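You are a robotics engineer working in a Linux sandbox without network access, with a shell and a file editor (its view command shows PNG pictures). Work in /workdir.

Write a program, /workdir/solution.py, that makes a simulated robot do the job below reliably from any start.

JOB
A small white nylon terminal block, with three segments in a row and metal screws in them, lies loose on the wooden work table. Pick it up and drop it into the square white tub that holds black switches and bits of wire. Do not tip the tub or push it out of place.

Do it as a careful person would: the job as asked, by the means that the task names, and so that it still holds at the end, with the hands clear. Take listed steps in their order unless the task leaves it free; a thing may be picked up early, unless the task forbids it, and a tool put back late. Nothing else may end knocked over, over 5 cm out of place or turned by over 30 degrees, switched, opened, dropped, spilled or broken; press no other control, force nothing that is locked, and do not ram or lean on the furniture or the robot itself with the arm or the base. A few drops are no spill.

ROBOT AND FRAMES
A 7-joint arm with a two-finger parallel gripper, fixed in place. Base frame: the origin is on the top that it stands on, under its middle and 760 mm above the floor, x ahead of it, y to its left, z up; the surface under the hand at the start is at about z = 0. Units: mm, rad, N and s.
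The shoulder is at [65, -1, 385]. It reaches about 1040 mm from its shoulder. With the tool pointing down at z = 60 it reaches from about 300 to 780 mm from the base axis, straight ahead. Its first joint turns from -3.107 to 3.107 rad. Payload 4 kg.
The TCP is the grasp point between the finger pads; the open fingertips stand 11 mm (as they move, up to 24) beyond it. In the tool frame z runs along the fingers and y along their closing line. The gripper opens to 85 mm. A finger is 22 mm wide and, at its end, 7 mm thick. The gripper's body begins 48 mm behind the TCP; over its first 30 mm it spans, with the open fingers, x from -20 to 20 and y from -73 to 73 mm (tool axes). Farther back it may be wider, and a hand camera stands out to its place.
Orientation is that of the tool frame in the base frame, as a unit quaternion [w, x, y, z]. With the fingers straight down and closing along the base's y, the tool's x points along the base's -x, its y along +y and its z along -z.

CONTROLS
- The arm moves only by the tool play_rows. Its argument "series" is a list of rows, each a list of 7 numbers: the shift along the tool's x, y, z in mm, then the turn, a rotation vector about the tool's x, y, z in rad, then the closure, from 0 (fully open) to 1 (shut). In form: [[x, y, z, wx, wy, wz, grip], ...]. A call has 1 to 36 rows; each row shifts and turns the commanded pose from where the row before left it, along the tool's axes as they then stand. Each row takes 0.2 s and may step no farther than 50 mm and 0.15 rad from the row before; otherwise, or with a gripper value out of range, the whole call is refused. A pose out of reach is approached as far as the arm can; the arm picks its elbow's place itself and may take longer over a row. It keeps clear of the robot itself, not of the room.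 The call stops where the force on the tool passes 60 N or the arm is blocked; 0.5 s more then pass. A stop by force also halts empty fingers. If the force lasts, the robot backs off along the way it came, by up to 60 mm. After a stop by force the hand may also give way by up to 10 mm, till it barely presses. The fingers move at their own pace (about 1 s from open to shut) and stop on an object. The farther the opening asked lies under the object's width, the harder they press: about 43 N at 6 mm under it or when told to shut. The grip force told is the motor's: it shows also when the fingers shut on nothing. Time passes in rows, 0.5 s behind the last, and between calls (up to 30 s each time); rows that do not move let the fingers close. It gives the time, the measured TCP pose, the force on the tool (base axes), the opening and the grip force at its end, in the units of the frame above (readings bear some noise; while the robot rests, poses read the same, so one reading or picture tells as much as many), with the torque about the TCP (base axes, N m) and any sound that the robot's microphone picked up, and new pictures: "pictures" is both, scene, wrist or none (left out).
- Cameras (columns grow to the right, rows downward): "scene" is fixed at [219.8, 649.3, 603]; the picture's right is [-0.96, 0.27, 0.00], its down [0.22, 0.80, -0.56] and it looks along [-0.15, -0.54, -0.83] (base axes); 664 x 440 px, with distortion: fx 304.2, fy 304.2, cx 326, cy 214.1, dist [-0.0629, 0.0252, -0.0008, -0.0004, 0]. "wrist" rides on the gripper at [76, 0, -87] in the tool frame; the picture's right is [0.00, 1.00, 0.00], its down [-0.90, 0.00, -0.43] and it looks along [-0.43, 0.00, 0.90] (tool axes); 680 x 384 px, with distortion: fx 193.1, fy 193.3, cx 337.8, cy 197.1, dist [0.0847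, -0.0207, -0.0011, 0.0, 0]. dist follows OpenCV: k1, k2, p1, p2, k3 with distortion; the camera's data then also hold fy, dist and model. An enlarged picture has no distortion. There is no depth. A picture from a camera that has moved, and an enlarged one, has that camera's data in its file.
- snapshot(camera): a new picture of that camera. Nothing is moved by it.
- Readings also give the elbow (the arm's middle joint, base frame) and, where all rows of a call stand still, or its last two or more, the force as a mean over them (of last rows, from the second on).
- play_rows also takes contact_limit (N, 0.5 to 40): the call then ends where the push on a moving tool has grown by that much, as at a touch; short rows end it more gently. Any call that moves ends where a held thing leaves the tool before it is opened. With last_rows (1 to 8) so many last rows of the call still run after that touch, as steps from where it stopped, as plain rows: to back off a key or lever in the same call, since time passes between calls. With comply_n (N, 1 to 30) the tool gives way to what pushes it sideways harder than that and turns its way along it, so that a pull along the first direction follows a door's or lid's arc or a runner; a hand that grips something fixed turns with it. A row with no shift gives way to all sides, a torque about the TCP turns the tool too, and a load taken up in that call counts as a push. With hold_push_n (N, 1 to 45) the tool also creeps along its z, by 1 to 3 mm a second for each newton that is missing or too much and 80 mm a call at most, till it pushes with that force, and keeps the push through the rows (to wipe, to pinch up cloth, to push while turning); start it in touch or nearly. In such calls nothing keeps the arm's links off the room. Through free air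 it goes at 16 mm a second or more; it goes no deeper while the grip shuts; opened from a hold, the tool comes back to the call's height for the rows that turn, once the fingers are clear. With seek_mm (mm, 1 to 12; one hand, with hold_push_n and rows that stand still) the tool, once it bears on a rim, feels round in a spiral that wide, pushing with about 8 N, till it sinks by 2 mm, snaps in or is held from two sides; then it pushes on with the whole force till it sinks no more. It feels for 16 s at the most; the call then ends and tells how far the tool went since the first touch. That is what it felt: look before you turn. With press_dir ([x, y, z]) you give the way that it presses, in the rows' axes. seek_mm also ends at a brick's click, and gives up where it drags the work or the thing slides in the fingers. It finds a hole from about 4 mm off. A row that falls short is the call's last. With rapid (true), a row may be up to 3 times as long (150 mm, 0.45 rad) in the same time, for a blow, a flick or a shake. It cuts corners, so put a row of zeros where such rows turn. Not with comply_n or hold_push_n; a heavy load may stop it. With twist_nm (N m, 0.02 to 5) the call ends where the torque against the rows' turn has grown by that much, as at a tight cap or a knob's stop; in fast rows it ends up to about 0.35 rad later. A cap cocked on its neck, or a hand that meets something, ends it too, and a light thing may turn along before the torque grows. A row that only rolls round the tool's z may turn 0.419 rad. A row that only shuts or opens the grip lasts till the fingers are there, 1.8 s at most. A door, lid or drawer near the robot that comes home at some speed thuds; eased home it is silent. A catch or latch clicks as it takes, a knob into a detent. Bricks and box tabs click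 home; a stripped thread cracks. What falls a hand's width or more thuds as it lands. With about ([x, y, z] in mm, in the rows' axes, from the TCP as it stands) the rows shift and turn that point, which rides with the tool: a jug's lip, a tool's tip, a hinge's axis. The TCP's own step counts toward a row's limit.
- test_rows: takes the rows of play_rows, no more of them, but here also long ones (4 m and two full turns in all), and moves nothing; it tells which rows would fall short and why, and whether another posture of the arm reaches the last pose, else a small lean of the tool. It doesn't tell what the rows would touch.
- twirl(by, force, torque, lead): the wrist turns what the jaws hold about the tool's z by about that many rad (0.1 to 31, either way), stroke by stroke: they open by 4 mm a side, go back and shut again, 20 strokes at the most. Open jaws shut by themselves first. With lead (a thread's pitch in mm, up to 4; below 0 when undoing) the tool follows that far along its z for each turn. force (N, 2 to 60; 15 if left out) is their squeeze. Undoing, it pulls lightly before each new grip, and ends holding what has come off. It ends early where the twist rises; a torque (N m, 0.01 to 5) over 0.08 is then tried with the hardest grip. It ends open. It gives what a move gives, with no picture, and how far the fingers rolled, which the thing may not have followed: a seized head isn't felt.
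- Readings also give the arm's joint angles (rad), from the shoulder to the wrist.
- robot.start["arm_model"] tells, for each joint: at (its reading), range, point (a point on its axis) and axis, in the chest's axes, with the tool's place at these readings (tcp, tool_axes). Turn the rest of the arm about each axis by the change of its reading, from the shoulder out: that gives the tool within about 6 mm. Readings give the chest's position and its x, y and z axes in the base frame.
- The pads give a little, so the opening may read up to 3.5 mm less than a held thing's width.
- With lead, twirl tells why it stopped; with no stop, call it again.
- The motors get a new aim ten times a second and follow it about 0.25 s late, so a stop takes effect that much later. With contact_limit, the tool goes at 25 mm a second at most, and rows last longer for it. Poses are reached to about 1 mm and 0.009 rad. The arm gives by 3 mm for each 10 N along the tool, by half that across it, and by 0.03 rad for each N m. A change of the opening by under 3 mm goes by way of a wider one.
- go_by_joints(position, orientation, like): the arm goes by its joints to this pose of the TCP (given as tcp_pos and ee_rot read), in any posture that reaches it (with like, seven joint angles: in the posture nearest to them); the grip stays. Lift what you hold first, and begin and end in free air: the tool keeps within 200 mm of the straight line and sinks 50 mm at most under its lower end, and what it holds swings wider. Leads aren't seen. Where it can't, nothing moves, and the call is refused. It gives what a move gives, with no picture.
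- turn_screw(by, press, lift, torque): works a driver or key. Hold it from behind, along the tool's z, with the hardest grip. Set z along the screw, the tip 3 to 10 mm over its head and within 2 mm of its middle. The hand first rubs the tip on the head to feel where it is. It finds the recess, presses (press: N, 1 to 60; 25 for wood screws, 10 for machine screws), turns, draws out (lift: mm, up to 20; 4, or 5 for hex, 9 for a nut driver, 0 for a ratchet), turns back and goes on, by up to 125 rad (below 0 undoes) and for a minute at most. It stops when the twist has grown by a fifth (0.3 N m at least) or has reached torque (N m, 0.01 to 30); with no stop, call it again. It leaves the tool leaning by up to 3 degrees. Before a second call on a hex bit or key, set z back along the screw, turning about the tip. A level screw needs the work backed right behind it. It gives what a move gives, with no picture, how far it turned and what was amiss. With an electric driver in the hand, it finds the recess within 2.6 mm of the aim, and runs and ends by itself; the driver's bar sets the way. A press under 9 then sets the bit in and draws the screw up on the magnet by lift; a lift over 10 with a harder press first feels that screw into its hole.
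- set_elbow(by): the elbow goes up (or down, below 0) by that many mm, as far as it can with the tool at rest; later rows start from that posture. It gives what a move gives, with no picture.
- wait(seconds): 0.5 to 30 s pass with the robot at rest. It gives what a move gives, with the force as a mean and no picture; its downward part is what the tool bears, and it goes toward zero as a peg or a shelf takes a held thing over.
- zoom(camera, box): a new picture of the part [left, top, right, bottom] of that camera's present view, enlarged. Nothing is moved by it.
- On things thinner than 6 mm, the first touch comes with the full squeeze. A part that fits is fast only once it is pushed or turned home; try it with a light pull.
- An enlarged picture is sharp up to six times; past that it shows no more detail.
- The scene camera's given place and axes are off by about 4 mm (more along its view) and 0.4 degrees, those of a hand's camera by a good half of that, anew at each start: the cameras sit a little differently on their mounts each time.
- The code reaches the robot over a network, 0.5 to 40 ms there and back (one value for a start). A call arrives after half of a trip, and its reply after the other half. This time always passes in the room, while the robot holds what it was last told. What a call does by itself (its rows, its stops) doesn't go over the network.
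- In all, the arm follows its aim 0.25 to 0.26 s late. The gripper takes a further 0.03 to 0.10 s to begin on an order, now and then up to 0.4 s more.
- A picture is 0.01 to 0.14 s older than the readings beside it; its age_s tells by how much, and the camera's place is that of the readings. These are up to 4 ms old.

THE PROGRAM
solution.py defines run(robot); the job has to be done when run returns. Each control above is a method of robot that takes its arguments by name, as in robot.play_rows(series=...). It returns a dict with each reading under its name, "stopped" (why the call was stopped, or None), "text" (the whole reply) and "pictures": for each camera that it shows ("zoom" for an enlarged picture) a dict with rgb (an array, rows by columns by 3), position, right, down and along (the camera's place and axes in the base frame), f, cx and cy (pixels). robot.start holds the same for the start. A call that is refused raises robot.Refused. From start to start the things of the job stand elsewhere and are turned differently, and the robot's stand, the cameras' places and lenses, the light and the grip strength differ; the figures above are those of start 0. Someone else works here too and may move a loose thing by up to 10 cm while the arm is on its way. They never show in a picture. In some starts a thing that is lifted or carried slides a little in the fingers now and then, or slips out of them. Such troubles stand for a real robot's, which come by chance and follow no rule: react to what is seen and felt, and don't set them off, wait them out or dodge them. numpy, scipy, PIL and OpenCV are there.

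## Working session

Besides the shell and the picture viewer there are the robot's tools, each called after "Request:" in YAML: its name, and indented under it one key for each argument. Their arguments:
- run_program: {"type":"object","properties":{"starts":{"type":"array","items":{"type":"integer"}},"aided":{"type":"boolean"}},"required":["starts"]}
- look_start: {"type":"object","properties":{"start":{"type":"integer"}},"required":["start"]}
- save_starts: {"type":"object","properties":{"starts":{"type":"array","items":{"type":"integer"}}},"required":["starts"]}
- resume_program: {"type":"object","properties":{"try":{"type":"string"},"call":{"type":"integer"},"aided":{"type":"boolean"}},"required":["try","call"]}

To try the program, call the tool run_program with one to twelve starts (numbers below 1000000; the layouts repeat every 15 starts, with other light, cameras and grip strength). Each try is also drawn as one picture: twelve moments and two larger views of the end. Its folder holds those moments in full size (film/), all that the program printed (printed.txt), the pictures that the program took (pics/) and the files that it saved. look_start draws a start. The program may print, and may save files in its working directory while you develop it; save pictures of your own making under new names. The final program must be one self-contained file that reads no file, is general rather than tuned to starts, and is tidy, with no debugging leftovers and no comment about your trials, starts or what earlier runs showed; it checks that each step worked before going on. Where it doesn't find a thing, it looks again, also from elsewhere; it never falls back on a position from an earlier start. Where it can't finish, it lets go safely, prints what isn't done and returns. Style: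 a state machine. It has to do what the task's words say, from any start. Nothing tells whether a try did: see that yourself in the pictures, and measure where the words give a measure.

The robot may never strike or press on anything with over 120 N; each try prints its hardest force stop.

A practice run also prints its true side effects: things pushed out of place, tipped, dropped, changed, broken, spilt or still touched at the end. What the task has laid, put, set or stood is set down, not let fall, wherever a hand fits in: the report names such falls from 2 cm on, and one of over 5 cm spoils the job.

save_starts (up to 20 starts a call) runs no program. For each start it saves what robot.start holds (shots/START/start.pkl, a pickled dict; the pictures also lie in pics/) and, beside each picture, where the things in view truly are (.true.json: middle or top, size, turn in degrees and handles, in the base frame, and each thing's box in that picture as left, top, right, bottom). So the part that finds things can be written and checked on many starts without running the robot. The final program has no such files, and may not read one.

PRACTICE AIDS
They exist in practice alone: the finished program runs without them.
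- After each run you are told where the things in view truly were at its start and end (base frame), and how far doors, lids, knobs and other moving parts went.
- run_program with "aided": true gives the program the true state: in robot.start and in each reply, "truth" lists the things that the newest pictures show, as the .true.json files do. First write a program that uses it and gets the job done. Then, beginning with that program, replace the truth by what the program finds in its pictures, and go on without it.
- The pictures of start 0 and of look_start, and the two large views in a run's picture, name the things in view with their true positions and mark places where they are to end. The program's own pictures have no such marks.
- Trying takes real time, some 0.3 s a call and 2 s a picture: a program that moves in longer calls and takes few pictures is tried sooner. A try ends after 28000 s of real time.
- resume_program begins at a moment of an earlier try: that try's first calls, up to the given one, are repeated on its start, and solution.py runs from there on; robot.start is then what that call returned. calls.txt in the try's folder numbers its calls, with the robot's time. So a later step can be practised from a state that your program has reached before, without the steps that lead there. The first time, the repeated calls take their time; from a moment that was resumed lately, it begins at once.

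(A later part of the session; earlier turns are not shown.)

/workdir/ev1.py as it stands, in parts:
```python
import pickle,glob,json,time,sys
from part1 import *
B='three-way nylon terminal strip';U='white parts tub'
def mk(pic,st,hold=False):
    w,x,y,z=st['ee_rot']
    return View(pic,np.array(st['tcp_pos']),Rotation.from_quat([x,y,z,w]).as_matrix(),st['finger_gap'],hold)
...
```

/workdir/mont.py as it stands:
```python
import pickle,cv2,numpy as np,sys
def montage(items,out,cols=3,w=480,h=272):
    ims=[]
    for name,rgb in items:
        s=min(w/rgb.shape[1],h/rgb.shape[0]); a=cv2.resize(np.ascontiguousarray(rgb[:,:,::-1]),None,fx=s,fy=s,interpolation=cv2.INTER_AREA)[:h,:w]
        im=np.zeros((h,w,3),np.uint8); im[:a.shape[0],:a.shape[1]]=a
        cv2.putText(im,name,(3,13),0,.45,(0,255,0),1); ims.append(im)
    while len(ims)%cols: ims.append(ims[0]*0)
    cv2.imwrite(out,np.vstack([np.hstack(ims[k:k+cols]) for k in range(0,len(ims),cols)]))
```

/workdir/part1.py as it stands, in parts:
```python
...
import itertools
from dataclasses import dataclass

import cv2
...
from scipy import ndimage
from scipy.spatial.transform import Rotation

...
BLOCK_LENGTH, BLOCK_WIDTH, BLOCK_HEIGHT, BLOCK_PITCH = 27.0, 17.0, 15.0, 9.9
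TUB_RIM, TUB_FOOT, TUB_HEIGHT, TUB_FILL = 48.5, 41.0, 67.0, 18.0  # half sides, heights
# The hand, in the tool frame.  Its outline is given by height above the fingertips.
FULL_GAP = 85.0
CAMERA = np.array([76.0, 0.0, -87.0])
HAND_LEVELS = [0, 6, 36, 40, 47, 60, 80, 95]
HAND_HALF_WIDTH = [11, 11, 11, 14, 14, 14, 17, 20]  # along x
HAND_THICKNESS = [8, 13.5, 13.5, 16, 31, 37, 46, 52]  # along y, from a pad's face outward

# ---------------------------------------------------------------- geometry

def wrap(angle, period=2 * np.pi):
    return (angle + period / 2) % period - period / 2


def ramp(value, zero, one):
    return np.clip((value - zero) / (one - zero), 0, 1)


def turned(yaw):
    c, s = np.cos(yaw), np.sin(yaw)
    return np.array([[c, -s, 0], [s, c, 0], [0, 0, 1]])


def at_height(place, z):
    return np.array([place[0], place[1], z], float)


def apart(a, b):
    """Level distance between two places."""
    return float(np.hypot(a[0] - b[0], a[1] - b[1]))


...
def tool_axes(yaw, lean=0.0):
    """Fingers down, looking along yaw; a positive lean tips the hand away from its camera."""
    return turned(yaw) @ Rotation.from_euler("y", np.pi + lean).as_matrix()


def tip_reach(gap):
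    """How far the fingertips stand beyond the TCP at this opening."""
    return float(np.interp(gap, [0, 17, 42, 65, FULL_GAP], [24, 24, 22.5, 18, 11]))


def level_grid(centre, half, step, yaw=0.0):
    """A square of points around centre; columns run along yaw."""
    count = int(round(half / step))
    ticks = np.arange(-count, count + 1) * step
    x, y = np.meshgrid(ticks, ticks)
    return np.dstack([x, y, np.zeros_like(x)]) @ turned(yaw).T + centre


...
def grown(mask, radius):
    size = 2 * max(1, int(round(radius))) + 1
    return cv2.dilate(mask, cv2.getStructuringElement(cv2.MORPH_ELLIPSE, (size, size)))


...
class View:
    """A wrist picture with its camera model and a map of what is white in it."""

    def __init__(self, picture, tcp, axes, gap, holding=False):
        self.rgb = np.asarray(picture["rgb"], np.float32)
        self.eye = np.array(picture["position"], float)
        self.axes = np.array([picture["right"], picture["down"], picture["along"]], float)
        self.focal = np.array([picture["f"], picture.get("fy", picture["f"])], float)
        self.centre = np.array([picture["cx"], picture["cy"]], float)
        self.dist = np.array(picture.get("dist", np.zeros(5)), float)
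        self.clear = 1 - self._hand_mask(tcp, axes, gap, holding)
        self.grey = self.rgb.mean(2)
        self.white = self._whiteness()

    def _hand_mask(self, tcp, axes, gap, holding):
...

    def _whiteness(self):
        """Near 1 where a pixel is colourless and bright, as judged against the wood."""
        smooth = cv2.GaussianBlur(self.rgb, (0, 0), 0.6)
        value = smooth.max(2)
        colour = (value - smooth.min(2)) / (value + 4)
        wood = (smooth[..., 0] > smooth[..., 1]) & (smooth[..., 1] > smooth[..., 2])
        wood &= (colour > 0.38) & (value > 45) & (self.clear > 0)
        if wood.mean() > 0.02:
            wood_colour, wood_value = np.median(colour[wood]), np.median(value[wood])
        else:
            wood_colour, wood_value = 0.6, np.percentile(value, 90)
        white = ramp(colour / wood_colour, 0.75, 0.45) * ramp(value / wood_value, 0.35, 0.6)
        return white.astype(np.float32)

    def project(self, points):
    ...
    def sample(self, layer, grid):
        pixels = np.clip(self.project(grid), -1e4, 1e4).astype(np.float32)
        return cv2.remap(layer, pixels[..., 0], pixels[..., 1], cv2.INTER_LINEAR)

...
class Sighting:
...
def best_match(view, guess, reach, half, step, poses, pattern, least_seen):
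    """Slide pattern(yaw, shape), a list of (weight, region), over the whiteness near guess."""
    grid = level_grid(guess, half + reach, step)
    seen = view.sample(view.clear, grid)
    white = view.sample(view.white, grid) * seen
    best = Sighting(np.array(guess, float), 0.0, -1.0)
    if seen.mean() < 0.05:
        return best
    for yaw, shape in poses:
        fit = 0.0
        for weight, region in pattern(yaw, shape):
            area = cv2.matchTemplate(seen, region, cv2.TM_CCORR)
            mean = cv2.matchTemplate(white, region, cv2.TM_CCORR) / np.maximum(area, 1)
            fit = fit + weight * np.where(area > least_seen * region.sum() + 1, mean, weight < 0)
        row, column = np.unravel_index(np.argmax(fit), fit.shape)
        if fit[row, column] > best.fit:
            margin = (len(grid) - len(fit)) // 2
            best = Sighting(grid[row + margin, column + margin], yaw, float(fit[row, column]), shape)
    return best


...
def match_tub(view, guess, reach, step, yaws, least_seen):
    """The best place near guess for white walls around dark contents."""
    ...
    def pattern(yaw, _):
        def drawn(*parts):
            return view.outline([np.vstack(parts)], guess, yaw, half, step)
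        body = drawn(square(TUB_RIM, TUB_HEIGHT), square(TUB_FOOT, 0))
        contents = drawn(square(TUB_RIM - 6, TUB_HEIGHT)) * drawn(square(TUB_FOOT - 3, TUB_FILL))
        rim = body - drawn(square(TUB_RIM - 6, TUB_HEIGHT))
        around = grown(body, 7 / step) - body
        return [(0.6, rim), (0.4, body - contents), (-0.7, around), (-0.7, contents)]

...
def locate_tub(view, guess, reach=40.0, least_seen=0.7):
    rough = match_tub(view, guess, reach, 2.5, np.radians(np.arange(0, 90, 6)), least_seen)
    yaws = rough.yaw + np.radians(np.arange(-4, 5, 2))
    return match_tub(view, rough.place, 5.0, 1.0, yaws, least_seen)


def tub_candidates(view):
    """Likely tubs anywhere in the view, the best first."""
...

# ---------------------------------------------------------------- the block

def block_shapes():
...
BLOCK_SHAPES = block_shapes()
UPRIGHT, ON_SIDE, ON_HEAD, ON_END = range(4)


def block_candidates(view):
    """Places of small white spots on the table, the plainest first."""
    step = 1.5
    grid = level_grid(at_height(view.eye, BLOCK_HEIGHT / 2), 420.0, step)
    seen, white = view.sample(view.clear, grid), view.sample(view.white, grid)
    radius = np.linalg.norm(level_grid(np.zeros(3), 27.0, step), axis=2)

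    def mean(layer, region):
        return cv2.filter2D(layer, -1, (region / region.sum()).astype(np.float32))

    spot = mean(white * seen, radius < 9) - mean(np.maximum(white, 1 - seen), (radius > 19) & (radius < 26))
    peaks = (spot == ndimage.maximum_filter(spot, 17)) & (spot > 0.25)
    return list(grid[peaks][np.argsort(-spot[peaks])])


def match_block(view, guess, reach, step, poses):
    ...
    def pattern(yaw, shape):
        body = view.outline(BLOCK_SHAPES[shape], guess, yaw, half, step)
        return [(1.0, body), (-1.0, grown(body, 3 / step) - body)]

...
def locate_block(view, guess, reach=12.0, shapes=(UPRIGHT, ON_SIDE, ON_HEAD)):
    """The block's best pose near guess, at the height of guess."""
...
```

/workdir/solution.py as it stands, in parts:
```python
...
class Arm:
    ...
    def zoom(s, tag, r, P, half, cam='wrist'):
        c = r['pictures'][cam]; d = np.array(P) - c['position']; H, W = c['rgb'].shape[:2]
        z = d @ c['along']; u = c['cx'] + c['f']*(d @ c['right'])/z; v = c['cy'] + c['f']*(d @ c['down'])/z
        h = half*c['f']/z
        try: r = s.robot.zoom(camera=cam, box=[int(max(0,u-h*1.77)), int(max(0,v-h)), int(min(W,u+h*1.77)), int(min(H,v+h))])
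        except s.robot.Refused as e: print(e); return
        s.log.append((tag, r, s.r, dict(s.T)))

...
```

```bash
cd /workdir; python3 - <<'EOF'
s=open('part1.py').read()
s=s.replace('''    """A wrist picture with its camera model and a map of what is white in it."""
''','''    """A wrist picture with its camera model and maps of what is white, lit and wooden in it."""
''')
s=s.replace('''        self.white = self._whiteness()
''','''        self.white, self.lit, self.wood = self._materials()
''')
s=s.replace('''    def _whiteness(self):
        """Near 1 where a pixel is colourless and bright, as judged against the wood."""
''','''    def _materials(self):
        """Colour and brightness are judged against the wood, so the lighting drops out."""
''')
s=s.replace('''        white = ramp(colour / wood_colour, 0.75, 0.45) * ramp(value / wood_value, 0.35, 0.6)
        return white.astype(np.float32)
''','''        lit = ramp(value / wood_value, 0.35, 0.6)
        white = lit * ramp(colour / wood_colour, 0.75, 0.45)
        return [layer.astype(np.float32) for layer in (white, lit, wood)]
''')
s=s.replace('''    """Slide pattern(yaw, shape), a list of (weight, region), over the whiteness near guess."""
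    grid = level_grid(guess, half + reach, step)
    seen = view.sample(view.clear, grid)
    white = view.sample(view.white, grid) * seen
''','''    """Slide pattern(yaw, shape), a list of (weight, layer, region), over the view near guess."""
    grid = level_grid(guess, half + reach, step)
    seen = view.sample(view.clear, grid)
    layers = {"white": view.sample(view.white, grid) * seen, "lit": view.sample(view.lit, grid) * seen}
''')
s=s.replace("for weight, region in pattern","for weight, layer, region in pattern").replace("cv2.matchTemplate(white, region","cv2.matchTemplate(layers[layer], region")
s=s.replace('''        return [(0.6, rim), (0.4, body - contents), (-0.7, around), (-0.7, contents)]''','''        return [(0.6, "white", rim), (0.4, "white", body - contents),
                (-0.6, "white", around), (-0.6, "lit", contents)]''')
s=s.replace('''[(1.0, body), (-1.0, grown(body, 3 / step) - body)]''','''[(1.0, "white", body), (-1.0, "white", grown(body, 3 / step) - body)]''')
s=s.replace('''    spot = mean(white * seen, radius < 9) - mean(np.maximum(white, 1 - seen), (radius > 19) & (radius < 26))
    peaks = (spot == ndimage.maximum_filter(spot, 17)) & (spot > 0.25)
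    return list(grid[peaks][np.argsort(-spot[peaks])])
''','''    ring = (radius > 19) & (radius < 26)
    spot = mean(white * seen, radius < 9) - mean(np.maximum(white, 1 - seen), ring)
    peaks = (spot == ndimage.maximum_filter(spot, 17)) & (spot > 0.25)
    rank = spot + 0.5 * mean(view.sample(view.wood, grid), ring)
    return list(grid[peaks][np.argsort(-rank[peaks])])
''')
s=s.replace('''# ---------------------------------------------------------------- the block
''','''def white_in_tub(view, tub):
    """Area in mm2 of the largest solid white patch among the tub's contents."""
    step = 0.5
    grid = level_grid(at_height(tub.place, TUB_FILL + 7), TUB_FOOT - 5, step, tub.yaw)
    solid = cv2.GaussianBlur(view.sample(view.white, grid), (0, 0), 2 / step) > 0.55
    labels, count = ndimage.label(solid)
    return float(np.bincount(labels.ravel())[1:].max()) * step ** 2 if count else 0.0


# ---------------------------------------------------------------- the block
''')
s=s.replace('''FULL_GAP = 85.0
''','''FULL_GAP = 85.0
SHOULDER = np.array([60.0, 0.0, 0.0])  # on the first joint's axis, in the base frame
''')
open('part1.py','w').write(s)
EOF
cat > part2.py <<'EOF'


def block_is_there(view, block):
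    now = match_block(view, block.place, 12.0, 0.8, [(block.yaw, block.shape)])
    return now.fit > 0.4 and apart(now.place, block.place) < 4.5


# ---------------------------------------------------------------- room for the hand

def stereo_points(views, centre, half=125.0, step=0.8):
    """Edge points around centre, from views taken at one height.

    Returns the points and where the first view shows them on the table's plane.
    """
    grid = level_grid(at_height(centre, 0), half, step)
    eye, size = views[0].eye, grid.shape[:2]

    def window(layer):
        return cv2.blur(layer, (7, 7))

    details, seen = [], []
    for view in views:
        colour = np.log(view.sample(view.rgb, grid) + 25)
        details.append(cv2.GaussianBlur(colour, (0, 0), 0.8) - cv2.GaussianBlur(colour, (0, 0), 2.5))
        seen.append(1 - grown(1 - view.sample(view.clear, grid), 7))
    strength = window(np.abs(details[0]).sum(2))

    # A point at height h shifts between the views by baseline * h / (camera height - h).
    parallaxes = np.arange(-0.8, 0.8, 0.0125)
    costs = np.zeros((len(parallaxes), *size), np.float32)
    for cost, parallax in zip(costs, parallaxes):
        for view, detail, valid in zip(views[1:], details[1:], seen[1:]):
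            shift = np.c_[np.eye(2), (view.eye - eye)[:2] * parallax / step]
            other, valid = (cv2.warpAffine(layer, shift, size) for layer in (detail, valid))
            mismatch = window(np.abs(details[0] - other).sum(2))
            mismatch /= strength + window(np.abs(other).sum(2)) + 0.01
            cost += np.where(valid > 0.99, mismatch, 0.6) / (len(views) - 1)
    best = costs.argmin(0)
    rivals = np.abs(np.arange(len(parallaxes))[:, None, None] - best) > 4
    least, rival = costs.min(0), np.where(rivals, costs, 1).min(0)

    slope = np.hypot(*np.gradient(details[0], axis=(0, 1))).sum(2)
    edge = (slope > 0.03) & (slope > 0.75 * ndimage.maximum_filter(slope, 5))
    sure = edge & (seen[0] > 0.99) & (least < 0.42) & (least < 0.85 * rival)
    flat = grid[sure]
    points = eye + (flat - eye) / (1 + parallaxes[best[sure]])[:, None]
    backed = KDTree(points).query_ball_point(points, 4.0, return_length=True) >= 7
    return points[backed], flat[backed]


def neighbours(views, block):
    """The height of the block's top, and points on whatever else stands on the table near it."""
    points, flat = stereo_points(views, block.place)
    eye = views[0].eye
    level = eye + (flat - eye) * (block.place[2] - eye[2]) / -eye[2]
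    local = np.abs((level - block.place) @ turned(block.yaw))[:, :2]
    length = BLOCK_HEIGHT if block.shape == ON_END else BLOCK_LENGTH
    beyond = (local - [length / 2, BLOCK_WIDTH / 2]).max(1)
    own = points[beyond < 0, 2]
    top = float(np.percentile(own, 70)) if len(own) >= 10 else None
    others = points[(beyond > 4) & (points[:, 2] > 5)]
    _, thinned = np.unique(np.round(others / 2.5), axis=0, return_index=True)
    return top, others[thinned]


@dataclass
class Grasp:
    tcp: np.ndarray
    yaw: float
    lean: float
    gap: float  # opening on the way down
    width: float  # of the block between the pads
    cost: float

    def backed_off(self, distance):
        return self.tcp - distance * tool_axes(self.yaw, self.lean)[:, 2]


def hand_clearance(local, gap):
    """Distance of points from the hand; local holds tool x, tool y and height above the tips."""
    x, y, height = local.T
    level = height + 4
    beside = np.maximum(np.abs(x) - np.interp(level, HAND_LEVELS, HAND_HALF_WIDTH), 0)
    outward = np.maximum(np.abs(y) - gap / 2 - np.interp(level, HAND_LEVELS, HAND_THICKNESS), 0)
    fingers = np.linalg.norm([beside, outward, np.maximum(-height, 0)], axis=0)
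    body = np.linalg.norm(np.maximum([x - 100, -60 - x, np.abs(y) - 45, 98 - height], 0), axis=0)
    return np.minimum(fingers, body)


def plan_grasps(block, floor, obstacles):
    """Ways to take the block, the best first: clear of its neighbours, square and upright."""
    obstacles = np.vstack([obstacles, obstacles[obstacles[:, 2] > 25][::2] * [1, 1, 0.6]])
    length = BLOCK_HEIGHT if block.shape == ON_END else BLOCK_LENGTH
    grasps = []
    for quarter, skew, lean, offset, play in itertools.product(
            range(4), (0, -10, 10), (0, -12, 12, 20, 27), (0, -2.5, 2.5, -5, 5), (8.0, 4.5)):
        width, span = (length, BLOCK_WIDTH) if quarter % 2 else (BLOCK_WIDTH, length)
        cost = 0.5 * (quarter % 2) + 0.05 * abs(skew) + 0.002 * lean ** 2 + 0.2 * (8 - play)
        cost += (0.03 + 0.002 * abs(lean)) * offset ** 2
        skew, lean = np.radians([skew, lean])
        yaw = block.yaw + quarter * np.pi / 2 + skew
        axes = tool_axes(yaw, lean)
        gap = width + span * abs(np.sin(skew)) + 2 * play
        tips = at_height(block.place + offset * turned(yaw)[:, 0],
                         floor + 2.5 + HAND_HALF_WIDTH[0] * abs(np.sin(lean)))
        local = (obstacles - tips) @ axes * [1, 1, -1]
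        cost += np.sum(ramp(hand_clearance(local, gap), 10, 0) ** 3)
        x, y, height = local.T
        if np.sum((np.abs(y) < 10) & (x > 0) & (x < 0.6 * height + 10)) > 3:
            cost += 1.5  # the camera would not see the block
        grasps.append(Grasp(tips - tip_reach(width) * axes[:, 2], yaw, lean, gap, width, cost))
    return sorted(grasps, key=lambda grasp: grasp.cost)


# ---------------------------------------------------------------- the arm

class Slipped(Exception):
    """The held block left the fingers."""


class Blocked(Exception):
    """A move through what should be free air did not arrive."""


class Arm:
    """Moves and pictures in base coordinates."""

    ROLL_LIMIT = 2.75  # of the last joint; it is near 0 where the camera looks toward the base

    def __init__(self, robot):
        self.robot = robot
        self.reading = robot.start
        self.closure = 1 - min(self.gap, FULL_GAP) / FULL_GAP
        self.holding = False
        self.camera_error = None  # of the camera's place, in the tool frame, once measured

    @property
    def tcp(self):
        return np.array(self.reading["tcp_pos"], float)

    @property
    def axes(self):
        return Rotation.from_quat(np.roll(self.reading["ee_rot"], -1)).as_matrix()

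    @property
    def gap(self):
        return float(self.reading["finger_gap"])

    @property
    def yaw(self):
        return float(np.arctan2(-self.axes[0, 1], self.axes[1, 1]))

    @property
    def lean(self):
        return float(-np.arcsin(self.axes[:, 2] @ turned(self.yaw)[:, 0]))

    def roll(self, place, yaw):
        """About where the last joint would stand with the tool at place, turned on to yaw."""
        here, there = (np.arctan2(*(p - SHOULDER)[1::-1]) for p in (self.tcp, place))
        joint = self.reading["joint angles"][6]
        now = joint + wrap(self.yaw - here + np.pi - joint)
        return now + yaw - self.yaw - wrap(there - here)

    def easy_yaw(self, place, limit=ROLL_LIMIT - 0.15):
        """The yaw nearest to the present one that keeps the last joint within limit."""
        roll = self.roll(place, self.yaw)
        return self.yaw + np.clip(roll, -limit, limit) - roll

    def unwound(self, place, yaw):
        """The same direction as yaw, counted so that the last joint can turn to it."""
        roll = self.roll(place, yaw)
        return yaw + wrap(roll) - roll

    def _rows(self, place, yaw, lean, stride):
        """Rows along a straight line that set off and arrive gently."""
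        shift, start = place - self.tcp, np.array([self.yaw, self.lean])
        turn = np.array([yaw, lean]) - start
        count = int(max(np.linalg.norm(shift) / stride, np.linalg.norm(turn) / 0.13)) + 4
        ticks = np.arange(1, count + 1)
        pace = np.minimum(np.minimum(ticks, ticks[::-1]), 3)
        rows, axes = [], self.axes
        for share, done in zip(pace / pace.sum(), pace.cumsum() / pace.sum()):
            following = tool_axes(*(start + done * turn))
            spin = Rotation.from_matrix(axes.T @ following).as_rotvec()
            rows.append([*(share * shift @ axes).tolist(), *spin.tolist(), self.closure])
            axes = following
        return rows

    def _still(self):
        return [0.0] * 6 + [self.closure]

    def _play(self, rows, **options):
        for first in range(0, len(rows), 36):
            self.reading = self.robot.play_rows(series=rows[first:first + 36], **options)
            if self.holding and (self.gap < 6 or "left the tool" in str(self.reading["stopped"])):
                self.holding = False
                raise Slipped
            if self.reading["stopped"]:
                return

    def can_reach(self, place, yaw, lean):
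        rows = self._rows(place, yaw, lean, 40.0)
        if len(rows) > 36:
            rows = [[*np.sum(rows[i:i + 2], 0)[:6].tolist(), self.closure] for i in range(0, len(rows), 2)]
        return "fall short" not in self.robot.test_rows(series=rows)["text"]

    def move(self, place, yaw=None, lean=0.0, stride=35.0):
        """Go through free air and come to rest."""
        yaw = self.easy_yaw(place) if yaw is None else yaw
        self._play(self._rows(place, yaw, lean, stride) + [self._still()] * 2)
        if np.linalg.norm(self.tcp - place) > 12:
            raise Blocked

    def feel(self, place, limit):
        """Go slowly until a light touch; returns how far short of place the tool stopped."""
        self._play(self._rows(place, self.yaw, self.lean, 5.0) + [self._still()], contact_limit=limit)
        return float(np.linalg.norm(self.tcp - place))

    def back_off(self, distance):
        self.move(self.tcp - distance * self.axes[:, 2], self.yaw, self.lean, stride=15.0)

    def rise(self, z):
        if self.tcp[2] < z - 5:
            self.move(at_height(self.tcp, z), self.yaw)

    def set_gap(self, gap):
        self.closure = float(np.clip(1 - gap / FULL_GAP, 0, 1))
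        self._play([self._still()] * 2)

    def _view(self, picture):
        view = View(picture, self.tcp, self.axes, self.gap, self.holding)
        if self.camera_error is not None:
            view.eye -= self.axes @ self.camera_error
        return view

    def look(self):
        picture = self.robot.snapshot(camera="wrist")["pictures"]["wrist"]
        return self._view(picture)

    def look_closely(self, place, half):
        """An enlarged view that covers half mm around place."""
        lens = self.robot.start["pictures"]["wrist"]
        mount = self.robot.start
        start_axes = Rotation.from_quat(np.roll(mount["ee_rot"], -1)).as_matrix()
        local = (level_grid(place, half, half) - self.tcp) @ self.axes
        pixels = self._start_view.project(local @ start_axes.T + mount["tcp_pos"]).reshape(-1, 2)
        size = np.array(lens["rgb"].shape[1::-1])
        low = np.clip(pixels.min(0), 0, size - 40)
        high = np.clip(pixels.max(0), low + 40, size)
        box = [int(edge) for edge in (*low, *high)]
        return self._view(self.robot.zoom(camera="wrist", box=box)["pictures"]["zoom"])

    def camera_over(self, place, z, yaw=None, shift=(0, 0)):
        """Bring the TCP to height z with place in the middle of the camera's free field."""
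        yaw = self.easy_yaw(place) if yaw is None else yaw
        ahead = CAMERA[0] - 0.14 * (z - CAMERA[2] - place[2])
        target = at_height(place + turned(yaw) @ [ahead + shift[0], shift[1], 0], 0) - SHOULDER
        radius = np.linalg.norm(target)
        target = at_height(SHOULDER + target * np.clip(radius, 290, 680) / radius, z)
        self.rise(min(z, SAFE_Z))
        self.move(target, yaw)


# ---------------------------------------------------------------- the job

def within_reach(place):
    return 200 < apart(place, SHOULDER) < 800


class Job:
    """Each state is a method that does one step, checks it and returns the next state."""

    def __init__(self, robot):
        self.arm = Arm(robot)
        self.refusal = robot.Refused
        self.home = self.arm.tcp
        self.tub = self.block = self.grasp = None
        self.obstacles = self.floor = None
        self.last_seen = None  # where the block last was
        self.failed_grasps = []
        self.may_be_in_tub = False
        self.trouble = "too many tries failed"

    def run(self):
        state, visits = self.find_tub, Counter()
        while state:
            visits[state] += 1
            if visits[state] > MAX_VISITS:
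                state = self.give_up
            try:
                print(f"{self.arm.reading['time']:6.1f} s  {state.__name__}")
                state = state()
            except Slipped:
                state = self.recover
            except (Blocked, self.refusal):
                state = self.get_clear

    # -- finding

    def survey(self, places, z):
        """Views from over each of these places in turn."""
        for place in places:
            self.arm.camera_over(place, z)
            yield self.arm.look()

    def tub_from_above(self, guess):
        self.arm.camera_over(at_height(guess, TUB_HEIGHT), SURVEY_Z)
        view = self.arm.look_closely(at_height(guess, TUB_HEIGHT), 95.0)
        tub = locate_tub(view, guess)
        return (tub if tub.fit > TUB_FIT else None), view

    def find_tub(self):
        heading = np.arctan2(*(self.home - SHOULDER)[1::-1])
        places = [] if self.tub is None else [self.tub.place]
        places += [SHOULDER + radius * turned(heading + turn)[:, 0]
                   for radius, turn in ((400, 0), (420, -0.5), (420, 0.5), (600, 0.3), (600, -0.3),
                                        (450, -1.0), (450, 1.0))]
        for view in itertools.chain([self.arm.look()], self.survey(places, SURVEY_Z)):
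            for guess in [c for c in tub_candidates(view) if within_reach(c.place)][:2]:
                tub, _ = self.tub_from_above(guess.place) if guess.fit > 0.3 else (None, None)
                if tub:
                    self.tub = tub
                    if self.arm.holding:
                        return self.carry
                    return self.verify if self.may_be_in_tub else self.find_block
        self.trouble = "the tub was not found"
        return self.give_up

    def spot_block(self, view, count, shapes):
        """The best of the view's white spots that proves to be the block when enlarged."""
        guesses = [guess for guess in block_candidates(view)
                   if within_reach(guess) and apart(guess, self.tub.place) > TUB_FOOT]
        for guess in guesses[:count]:
            block = locate_block(self.arm.look_closely(guess, 42.0), guess, shapes=shapes)
            if is_block(block):
                return block
        return None

    def find_block(self):
        centre = self.tub.place if self.last_seen is None else self.last_seen
        outward = np.arctan2(*(centre - SHOULDER)[1::-1])
        for z, radius, count in ((SURVEY_Z, 200, 3), (INSPECT_Z, 110, 6), (SURVEY_Z, 330, 6)):
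            ring = [centre + radius * turned(outward + turn)[:, 0] for turn in (0, 1.1, 2.2, -2.2, -1.1)]
            for view in self.survey([centre] + ring, z):
                self.block = self.spot_block(view, count, LYING)
                if self.block:
                    self.last_seen = self.block.place
                    return self.inspect
        self.trouble = "the block was not found"
        return self.give_up

    def sight_block(self, yaw, half):
        """The block from straight above, with the hand at this yaw."""
        self.arm.camera_over(self.block.place, INSPECT_Z, yaw)
        view = self.arm.look_closely(self.block.place, half)
        return locate_block(view, self.block.place, shapes=LYING), view

    def calibrate(self):
        """Measure the camera's mounting error from two sightings a quarter turn apart."""
        arm = self.arm
        yaw = arm.easy_yaw(self.block.place, limit=2.2)
        turn = -np.copysign(np.pi / 2, arm.roll(self.block.place, yaw))
        first, axes = self.sight_block(yaw, 45.0)[0], arm.axes
        second, _ = self.sight_block(arm.unwound(self.block.place, yaw + turn), 45.0)
        if min(first.fit, second.fit) < 0.5 or apart(first.place, second.place) > 14:
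            return self.find_block
        error = np.linalg.solve((axes - arm.axes)[:2, :2], (first.place - second.place)[:2])
        arm.camera_error = np.append(error, 0.0)
        return self.inspect

    def inspect(self):
        """Measure the block's pose and what stands around it."""
        arm = self.arm
        if arm.camera_error is None:
            return self.calibrate
        yaw = arm.easy_yaw(self.block.place, limit=1.2)
        block, _ = self.sight_block(yaw, 45.0)
        if not is_block(block):
            return self.find_block
        views = [arm.look_closely(block.place, 115.0)]
        side = np.sign((SHOULDER - block.place) @ arm.axes[:, 1])
        for along in (-32, 32):
            arm.camera_over(block.place, INSPECT_Z, arm.unwound(block.place, yaw), (along, 45 * side))
            views.append(arm.look_closely(block.place, 115.0))
        top, self.obstacles = neighbours(views, block)
        self.block, self.last_seen, self.floor = block, block.place, 0.0
        print("block", block, "top", top, len(self.obstacles), arm.camera_error)
        return self.approach

    # -- taking

    def choose_grasp(self):
        arm = self.arm
        grasps = plan_grasps(self.block, self.floor, self.obstacles)
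        for grasp in grasps:
            grasp.yaw = arm.unwound(grasp.tcp, grasp.yaw)
            grasp.cost += 0.1 * abs(grasp.yaw - arm.yaw)
            grasp.cost += 30 * max(abs(arm.roll(grasp.tcp, grasp.yaw)) - arm.ROLL_LIMIT, 0)
            grasp.cost += 4 * sum(apart(grasp.tcp, old.tcp) < 12 and abs(wrap(grasp.yaw - old.yaw)) < 0.4
                                  for old in self.failed_grasps)
        for _ in range(25):
            best = min(grasps, key=lambda grasp: grasp.cost)
            if arm.can_reach(best.tcp, best.yaw, best.lean):
                return best
            for grasp in grasps:
                if grasp.lean == best.lean and abs(grasp.yaw - best.yaw) < 0.4:
                    grasp.cost += 1000
        return None

    def approach(self):
        """Bring the open fingers down around the block, watching that it stays put."""
        arm = self.arm
        self.grasp = grasp = self.choose_grasp()
        print(grasp)
        if grasp is None:
            self.trouble = "the block is out of reach"
            return self.give_up
        arm.set_gap(grasp.gap)
        arm.move(grasp.backed_off(140), grasp.yaw, grasp.lean)
        arm.move(grasp.backed_off(80), arm.unwound(grasp.tcp, grasp.yaw), grasp.lean)
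        if block_is_there(arm.look_closely(self.block.place, 45.0), self.block):
            short = arm.feel(grasp.tcp, limit=4.0)
            if short < 4 and block_is_there(arm.look_closely(self.block.place, 45.0), self.block):
                return self.pick
        return self.retreat

    def pick(self):
        arm = self.arm
        arm.set_gap(0.0)
        if not self.grasp.width - 5.5 < arm.gap < self.grasp.width + 4:
            return self.retreat
        arm.holding = True
        arm.back_off(75)
        arm.rise(CARRY_Z)
        return self.carry

    def retreat(self):
        """Leave a grasp that did not come off, to look afresh."""
        self.failed_grasps.append(self.grasp)
        self.arm.set_gap(self.grasp.gap)
        self.arm.move(self.grasp.backed_off(120), self.arm.yaw, self.grasp.lean, stride=15.0)
        return self.find_block

    # -- delivering

    def carry(self):
        """Bring the block over the tub and make sure that the tub is still beneath it."""
        arm = self.arm
        arm.move(at_height(self.tub.place, max(arm.tcp[2], CARRY_Z)), stride=25.0)
        if arm.tcp[2] > CARRY_Z + 10:
            arm.move(at_height(self.tub.place, CARRY_Z), stride=25.0)
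        tub = locate_tub(arm.look(), self.tub.place, least_seen=0.25)
        print(tub)
        if tub.fit < TUB_FIT or apart(tub.place, self.tub.place) > 9:
            return self.find_tub
        self.tub.place = (self.tub.place + tub.place) / 2
        return self.release

    def release(self):
        """Lower the block to just over the tub's contents and let go."""
        arm = self.arm
        short = arm.feel(at_height(self.tub.place, RELEASE_Z), limit=3.0)
        view = arm.look()
        tub = match_tub(view, self.tub.place, 5.0, 2.5, [self.tub.yaw], 0.1)
        print(short, tub)
        if short > 20:
            arm.rise(CARRY_Z)
            return self.find_tub
        if short > 3:
            arm.back_off(3)
        arm.holding, self.may_be_in_tub, self.last_seen = False, True, self.tub.place
        arm.set_gap(arm.gap + 12)
        arm.back_off(CARRY_Z - arm.tcp[2])
        return self.verify

    def verify(self):
        tub, view = self.tub_from_above(self.tub.place)
        if tub is None:
            return self.find_tub
        self.tub, self.may_be_in_tub = tub, False
        print(tub, white_in_tub(view, tub))
        if white_in_tub(view, tub) < BLOCK_AREA:
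            return self.find_block
        print("Done: the block lies in the tub.")
        return None

    # -- troubles

    def recover(self):
        """The block slipped out: it lies somewhere below, perhaps in the tub."""
        arm = self.arm
        self.last_seen = arm.tcp
        self.may_be_in_tub = apart(arm.tcp, self.tub.place) < 3 * TUB_RIM
        arm.back_off(max(CARRY_Z - arm.tcp[2], 1))
        arm.set_gap(BLOCK_LENGTH + 10)
        return self.verify if self.may_be_in_tub else self.find_block

    def get_clear(self):
        """A move fell short: go up and begin again from what can be seen."""
        self.arm.rise(INSPECT_Z)
        return self.find_tub

    def give_up(self):
        arm = self.arm
        try:
            if arm.holding:
                grasp = self.grasp
                arm.rise(CARRY_Z)
                arm.move(grasp.backed_off(100), arm.unwound(grasp.tcp, grasp.yaw), grasp.lean)
                arm.feel(grasp.tcp, limit=4.0)
                arm.holding = False
                arm.set_gap(grasp.gap)
                arm.back_off(80)
            arm.rise(SAFE_Z)
        except (Slipped, Blocked, self.refusal):
            print("The hand could not be withdrawn as planned.")
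        print(f"Not done: the block is not known to be in the tub, because {self.trouble}.")
        return None


def run(robot):
    Job(robot).run()
EOF
python3 - <<'EOF'
s=open('/workdir/part1.py').read()+open('/workdir/part2.py').read()
s=s.replace("from dataclasses import dataclass\n","from collections import Counter\nfrom dataclasses import dataclass\n").replace("from scipy.spatial.transform","from scipy.spatial import KDTree\nfrom scipy.spatial.transform")
s=s.replace('''

# ---------------------------------------------------------------- geometry
''','''
# Heights of the TCP.
SURVEY_Z, INSPECT_Z, SAFE_Z, CARRY_Z, RELEASE_Z = 280.0, 200.0, 170.0, 115.0, 54.0

TUB_FIT = 0.45  # least outline fit of the tub, seen from above
BLOCK_AREA = 130.0  # least white area in mm2 that shows the block among the tub's contents
MAX_VISITS = 12  # to any one state


# ---------------------------------------------------------------- geometry
''',1)
s=s.replace("UPRIGHT, ON_SIDE, ON_HEAD, ON_END = range(4)\n","UPRIGHT, ON_SIDE, ON_HEAD, ON_END = range(4)\nLYING = (UPRIGHT, ON_SIDE, ON_HEAD)\n")
s=s.replace('''def block_is_there(''','''def is_block(sighting):
    return sighting.fit > 0.55 and sighting.rhythm > 0.25


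def block_is_there(''')
s=s.replace('''        self.camera_error = None  # of''','''        self._start_view = View(robot.start["pictures"]["wrist"], self.tcp, self.axes, self.gap)
        self.camera_error = None  # of''')
open('/workdir/main.py','w').write(s)
EOF
cat > rec.py <<'EOF'


class Recorder:
    def __init__(s, robot):
        s._r = robot; s.start = robot.start; s.Refused = robot.Refused; s.log = [('start', {}, robot.start, '')]
    def __getattr__(s, name):
        import inspect
        def call(**kw):
            where = '<'.join(f.function for f in inspect.stack(0)[1:6])
            r = getattr(s._r, name)(**kw); s.log.append((name, kw, r, where)); return r
        return call

_run = run
def run(robot):
    import pickle, builtins
    rec = Recorder(robot); lines = []
    globals()['print'] = lambda *a: lines.append(' '.join(map(str, a)))
    try: _run(rec)
    finally:
        pickle.dump(rec.log, open('rec.pkl', 'wb')); open('log.txt', 'w').write('\n'.join(lines) + '\n')
        builtins.print(lines[-1])
EOF
cat main.py rec.py > solution.py; python3 -c "import solution"; rm part1.py part2.py; sed -i 's/from part1/from main/' ev1.py
```

```text
(no output)
```

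Request:
run_program:
  starts: [1,14,7]
  aided: true

```text
start 1: the program ran to its end; ended at 80 s after 42 calls; force stops 0; side effects: none; picture: runs/005_start1/film.png
truly, at the start (base frame, mm): three-way nylon terminal strip middle [321.0, 581.0, 8.0], turned -67.0 degrees; white parts tub middle [209.0, 357.0, 34.0], turned -128.0 degrees; blackened bulb middle [543.0, 185.0, 88.0], turned -135.0 degrees; brown batten lamp holder middle [543.0, 185.0, 33.0], turned -135.0 degrees; frosted box lid middle [409.0, 239.0, 6.0], turned -140.0 degrees; black charger middle [485.0, 143.0, 8.0], turned 40.0 degrees; plug-in night light middle [456.0, 103.0, 12.0], turned 48.0 degrees; thick grey cable middle [345.0, 374.0, 7.0]; red insulating tape middle [417.0, 57.0, 10.0], turned -135.0 degrees; thick white cable middle [312.0, 390.0, 5.0]; cream plug middle [229.0, 265.0, 7.0], turned -106.0 degrees; cream plug cover middle [232.0, 231.0, 9.0], turned -133.0 degrees; screw connector middle [241.0, 338.0, 5.0], turned -124.0 degrees; teal screwdriver middle [210.0, 93.0, 11.0], turned -134.0 degrees; green sorting tub middle [335.0, -7.0, 25.0], turned -135.0 degrees; grey spade connector middle [235.0, 354.0, 4.0], turned -115.0 degrees
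truly, at the end (base frame, mm): three-way nylon terminal strip middle [210.0, 355.0, 28.0], turned -73.0 degrees; white parts tub middle [209.0, 357.0, 34.0], turned -128.0 degrees; thin black wire middle [220.0, 361.0, 17.0]; white three-way adapter middle [123.0, 298.0, 17.0], turned -117.0 degrees; thin tan wire middle [181.0, 380.0, 15.0]; ochre wire middle [188.0, 359.0, 11.0]; push switch middle [180.0, 347.0, 10.0], turned -103.0 degrees; insulating disc middle [193.0, 383.0, 13.0], turned -129.0 degrees; thin red-brown wire middle [216.0, 326.0, 12.0]; black three-way adapter middle [97.0, 328.0, 18.0], turned -123.0 degrees; grey spade connector middle [174.0, 363.0, 9.0], turned -162.0 degrees; rocker switch middle [205.0, 321.0, 9.0], turned -149.0 degrees; clear lamp flex middle [158.0, 276.0, 15.0]; yellow wire middle [184.0, 359.0, 7.0]; lever switch middle [203.0, 382.0, 9.0], turned 65.0 degrees; grey spade connector middle [160.0, 345.0, 4.0], turned -38.0 degrees
Done: the block lies in the tub.

start 14: the program ran to its end; ended at 65 s after 36 calls; force stops 0; side effects: none; picture: runs/005_start14/film.png
truly, at the start (base frame, mm): three-way nylon terminal strip middle [726.0, 151.0, 8.0], turned -157.0 degrees; white parts tub middle [400.0, 154.0, 34.0], turned -173.0 degrees; blackened bulb middle [515.0, -203.0, 88.0], turned 180.0 degrees; frosted box lid middle [458.0, -70.0, 6.0], turned 175.0 degrees; thick grey cable middle [509.0, 70.0, 7.0]; thick white cable middle [497.0, 105.0, 5.0]; brown batten lamp holder middle [515.0, -203.0, 33.0], turned 180.0 degrees; black charger middle [444.0, -193.0, 8.0], turned -5.0 degrees; thin black wire middle [411.0, 149.0, 17.0]; cream plug middle [349.0, 75.0,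 7.0], turned -151.0 degrees; cream plug cover middle [328.0, 49.0, 9.0], turned -178.0 degrees; plug-in night light middle [396.0, -200.0, 12.0], turned 3.0 degrees; plug contact middle [427.0, 150.0, 4.0], turned -84.0 degrees; rocker switch middle [372.0, 131.0, 9.0], turned 166.0 degrees; plug contact middle [403.0, 151.0, 4.0], turned 150.0 degrees; black cord grip middle [333.0, 85.0, 4.0], turned -152.0 degrees
truly, at the end (base frame, mm): three-way nylon terminal strip middle [415.0, 135.0, 20.0], turned -127.0 degrees; white parts tub middle [400.0, 154.0, 34.0], turned -173.0 degrees; thin black wire middle [411.0, 149.0, 17.0]; thin red-brown wire middle [384.0, 127.0, 12.0]; insulating disc middle [406.0, 187.0, 13.0], turned -170.0 degrees; thin tan wire middle [397.0, 191.0, 15.0]; rocker switch middle [372.0, 131.0, 9.0], turned 166.0 degrees; lever switch middle [413.0, 179.0, 9.0], turned 19.0 degrees; ochre wire middle [384.0, 172.0, 10.0]; screw connector middle [409.0, 118.0, 5.0], turned -169.0 degrees; neon indicator lamp middle [385.0, 124.0, 6.0], turned 47.0 degrees; grey spade connector middle [403.0, 133.0, 4.0], turned 123.0 degrees; plug contact middle [430.0, 123.0, 5.0], turned -171.0 degrees; push switch middle [373.0, 168.0, 10.0], turned -148.0 degrees; plug contact middle [403.0, 151.0, 4.0], turned 150.0 degrees; plug contact middle [427.0, 150.0, 4.0], turned -84.0 degrees
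truly, parts that move: terminals drawer slides from 0 (shut) to 125 (open) mm: 0 at the start, 0 to 0 on the way, 0 at the end; contacts drawer slides from 0 (shut) to 125 (open) mm: 0 at the start, 0 to 0 on the way, 0 at the end; fuses drawer slides from 0 (shut) to 125 (open) mm: -0 at the start, -0 to -0 on the way, -0 at the end; wire nuts drawer slides from 0 (shut) to 125 (open) mm: 0 at the start, 0 to 0 on the way, 0 at the end; tape drawer slides from 0 (shut) to 125 (open) mm: 0 at the start, 0 to 0 on the way, 0 at the end; wood screws drawer slides from 0 (shut) to 125 (open) mm: 0 at the start, 0 to 0 on the way, 0 at the end; glands drawer slides from 0 (shut) to 125 (open) mm: 0 at the start, 0 to 0 on the way, 0 at the end; bolts drawer slides from 0 (shut) to 125 (open) mm: 0 at the start, 0 to 0 on the way, 0 at the end
Done: the block lies in the tub.

start 7: the program ran to its end; ended at 63 s after 36 calls; force stops 0; side effects: none; picture: runs/005_start7/film.png
truly, at the start (base frame, mm): three-way nylon terminal strip middle [630.0, 168.0, 8.0], turned 99.0 degrees; white parts tub middle [400.0, 154.0, 34.0], turned -173.0 degrees; thin black wire middle [411.0, 149.0, 17.0]; thin tan wire middle [397.0, 190.0, 15.0]; insulating disc middle [407.0, 185.0, 13.0], turned -174.0 degrees; ochre wire middle [387.0, 171.0, 11.0]; lever switch middle [414.0, 176.0, 9.0], turned 20.0 degrees; push switch middle [373.0, 168.0, 10.0], turned -148.0 degrees; yellow wire middle [384.0, 173.0, 7.0]; yellow wire middle [400.0, 192.0, 5.0]; rocker switch middle [372.0, 132.0, 9.0], turned 166.0 degrees; neon indicator lamp middle [385.0, 124.0, 6.0], turned 47.0 degrees; white three-way adapter middle [298.0, 173.0, 17.0], turned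 -162.0 degrees; black three-way adapter middle [301.0, 213.0, 18.0], turned -168.0 degrees; clear lamp flex middle [306.0, 133.0, 15.0]; small black terminal block middle [347.0, 133.0, 3.0], turned 83.0 degrees
truly, at the end (base frame, mm): three-way nylon terminal strip middle [404.0, 151.0, 27.0], turned 92.0 degrees; white parts tub middle [400.0, 154.0, 34.0], turned -173.0 degrees; thin black wire middle [411.0, 149.0, 17.0]; white three-way adapter middle [298.0, 173.0, 17.0], turned -162.0 degrees; thin red-brown wire middle [383.0, 128.0, 12.0]; thin tan wire middle [397.0, 190.0, 15.0]; ochre wire middle [387.0, 171.0, 11.0]; push switch middle [373.0, 168.0, 10.0], turned -148.0 degrees; rocker switch middle [372.0, 132.0, 9.0], turned 166.0 degrees; insulating disc middle [407.0, 185.0, 13.0], turned -174.0 degrees; clear lamp flex middle [306.0, 133.0, 15.0]; grey spade connector middle [379.0, 184.0, 9.0], turned 66.0 degrees; yellow wire middle [384.0, 173.0, 7.0]; black three-way adapter middle [301.0, 213.0, 18.0], turned -168.0 degrees; neon indicator lamp middle [385.0, 124.0, 6.0], turned 47.0 degrees; lever switch middle [414.0, 176.0, 9.0], turned 20.0 degrees
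Done: the block lies in the tub.
```

```bash
cd /workdir; cat runs/005_start1/log.txt; grep -v ' s  ' runs/005_start14/log.txt;  grep -v ' s  ' runs/005_start7/log.txt; cat > ev3.py <<'EOF'
from ev1 import *
from mont import montage
def load(run):
    out=[];st=None;T={}
    for name,kw,r,where in pickle.load(open(f'runs/{run}/rec.pkl','rb')):
        if 'tcp_pos' in r: st=r
        T.update({t['name']:t for t in r.get('truth',[])})
        for c,p in r.get('pictures',{}).items():
            if c!='scene': out.append((where,p,st,dict(T)))
    return out
def stereo_sets(run):
    L=[e for e in load(run) if e[0].startswith('look_closely<inspect')]
    return [L[i:i+3] for i in range(0,len(L)-2,3)]
def stereo_pic(S):
    views=[mk(p,st) for _,p,st,T in S]; T=S[0][3]
    b=locate_block(views[0],at_height(T[B]['centre'],7.5)); t=time.time()
    top,o=neighbours(views,b); t=time.time()-t
    im=views[0].sample(views[0].rgb,level_grid(at_height(b.place,0),125,.5)).astype(np.uint8)//2+40
    im=np.ascontiguousarray(im)
    for p in o:
        c=cv2.applyColorMap(np.uint8([[min(255,p[2]*3.2)]]),cv2.COLORMAP_JET)[0,0][::-1]
        cv2.circle(im,tuple(int(v) for v in (p-b.place)[:2]*2+250),2,tuple(int(v) for v in c),-1)
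    return f'top {top} n{len(o)} t{t:.1f}',im
if __name__=='__main__':
    it=[]
    for run in sys.argv[1:]:
        for S in stereo_sets(run):
            n,im=stereo_pic(S); it.append((run[4:]+n[:9],im))
    montage(it,'pics/a.png',3,440,440)
EOF
python3 ev3.py 005_start1 005_start14 005_start7
```

```text
   0.0 s  find_tub
  25.7 s  find_block
  27.8 s  inspect
  27.8 s  calibrate
  36.8 s  inspect
block Sighting(place=array([321.8, 580.8,   7.5]), yaw=np.float64(1.9896753472735358), fit=0.9134230613708496, shape=0, rhythm=0.33544498682022095) top 10.388266919874184 511 [-0.3026984  -2.13395647  0.        ]
  43.8 s  approach
Grasp(tcp=array([317.35547933, 578.82117191,  27.67568246]), yaw=np.float64(-2.7227136331111548), lean=np.float64(0.20943951023931956), gap=np.float64(43.0), width=27.0, cost=np.float64(2.229704824853904))
  58.8 s  pick
  64.8 s  carry
Sighting(place=array([210.7, 358.7,  67. ]), yaw=np.float64(0.9075712110370513), fit=0.6815502047538757, shape=0, rhythm=0.0)
  68.3 s  release
1.2349089035228216 Sighting(place=array([209.45, 356.45,  67.  ]), yaw=np.float64(0.9075712110370513), fit=0.6933890581130981, shape=0, rhythm=0.0)
  76.3 s  verify
Sighting(place=array([209.45, 356.45,  67.  ]), yaw=np.float64(0.9075712110370513), fit=0.6011034846305847, shape=0, rhythm=0.0) 574.25
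Done: the block lies in the tub.
block Sighting(place=array([726.6, 151.3,   7.5]), yaw=np.float64(0.3839724354387525), fit=0.9160905480384827, shape=0, rhythm=0.6818760186433792) top 13.680823175314686 686 [-0.39579496  1.68217069  0.        ]
Grasp(tcp=array([729.59807822, 143.87949602,  28.2510289 ]), yaw=np.float64(-1.186823891356144), lean=np.float64(0.3490658503988659), gap=np.float64(43.0), width=27.0, cost=np.float64(1.6176738712952927))
Sighting(place=array([399., 156.,  67.]), yaw=np.float64(0.10471975511965978), fit=0.6877565383911133, shape=0, rhythm=0.0)
1.5937377450508972 Sighting(place=array([402., 158.,  67.]), yaw=np.float64(0.13962634015954636), fit=0.42172694206237793, shape=0, rhythm=0.0)
Sighting(place=array([400.5, 155.5,  67. ]), yaw=np.float64(0.13962634015954636), fit=0.5950115919113159, shape=0, rhythm=0.0) 651.25
Done: the block lies in the tub.
block Sighting(place=array([629. , 167.7,   7.5]), yaw=np.float64(1.710422666954443), fit=0.9039244055747986, shape=0, rhythm=0.45433881878852844) top 13.68030589953986 401 [-2.5554508  -0.04865601  0.        ]
Grasp(tcp=array([629. , 167.7,  25.9]), yaw=np.float64(-3.0019663134302466), lean=np.float64(0.0), gap=np.float64(43.0), width=27.0, cost=np.float64(0.5776052378094342))
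Sighting(place=array([401.8, 154.3,  67. ]), yaw=np.float64(0.13962634015954636), fit=0.7455185651779175, shape=0, rhythm=0.0)
1.5329709716755928 Sighting(place=array([399.3, 153.8,  67. ]), yaw=np.float64(0.13962634015954636), fit=0.23740166425704956, shape=0, rhythm=0.0)
Sighting(place=array([399.3, 153.8,  67. ]), yaw=np.float64(0.10471975511965978), fit=0.6148568391799927, shape=0, rhythm=0.0) 491.5
Done: the block lies in the tub.
```

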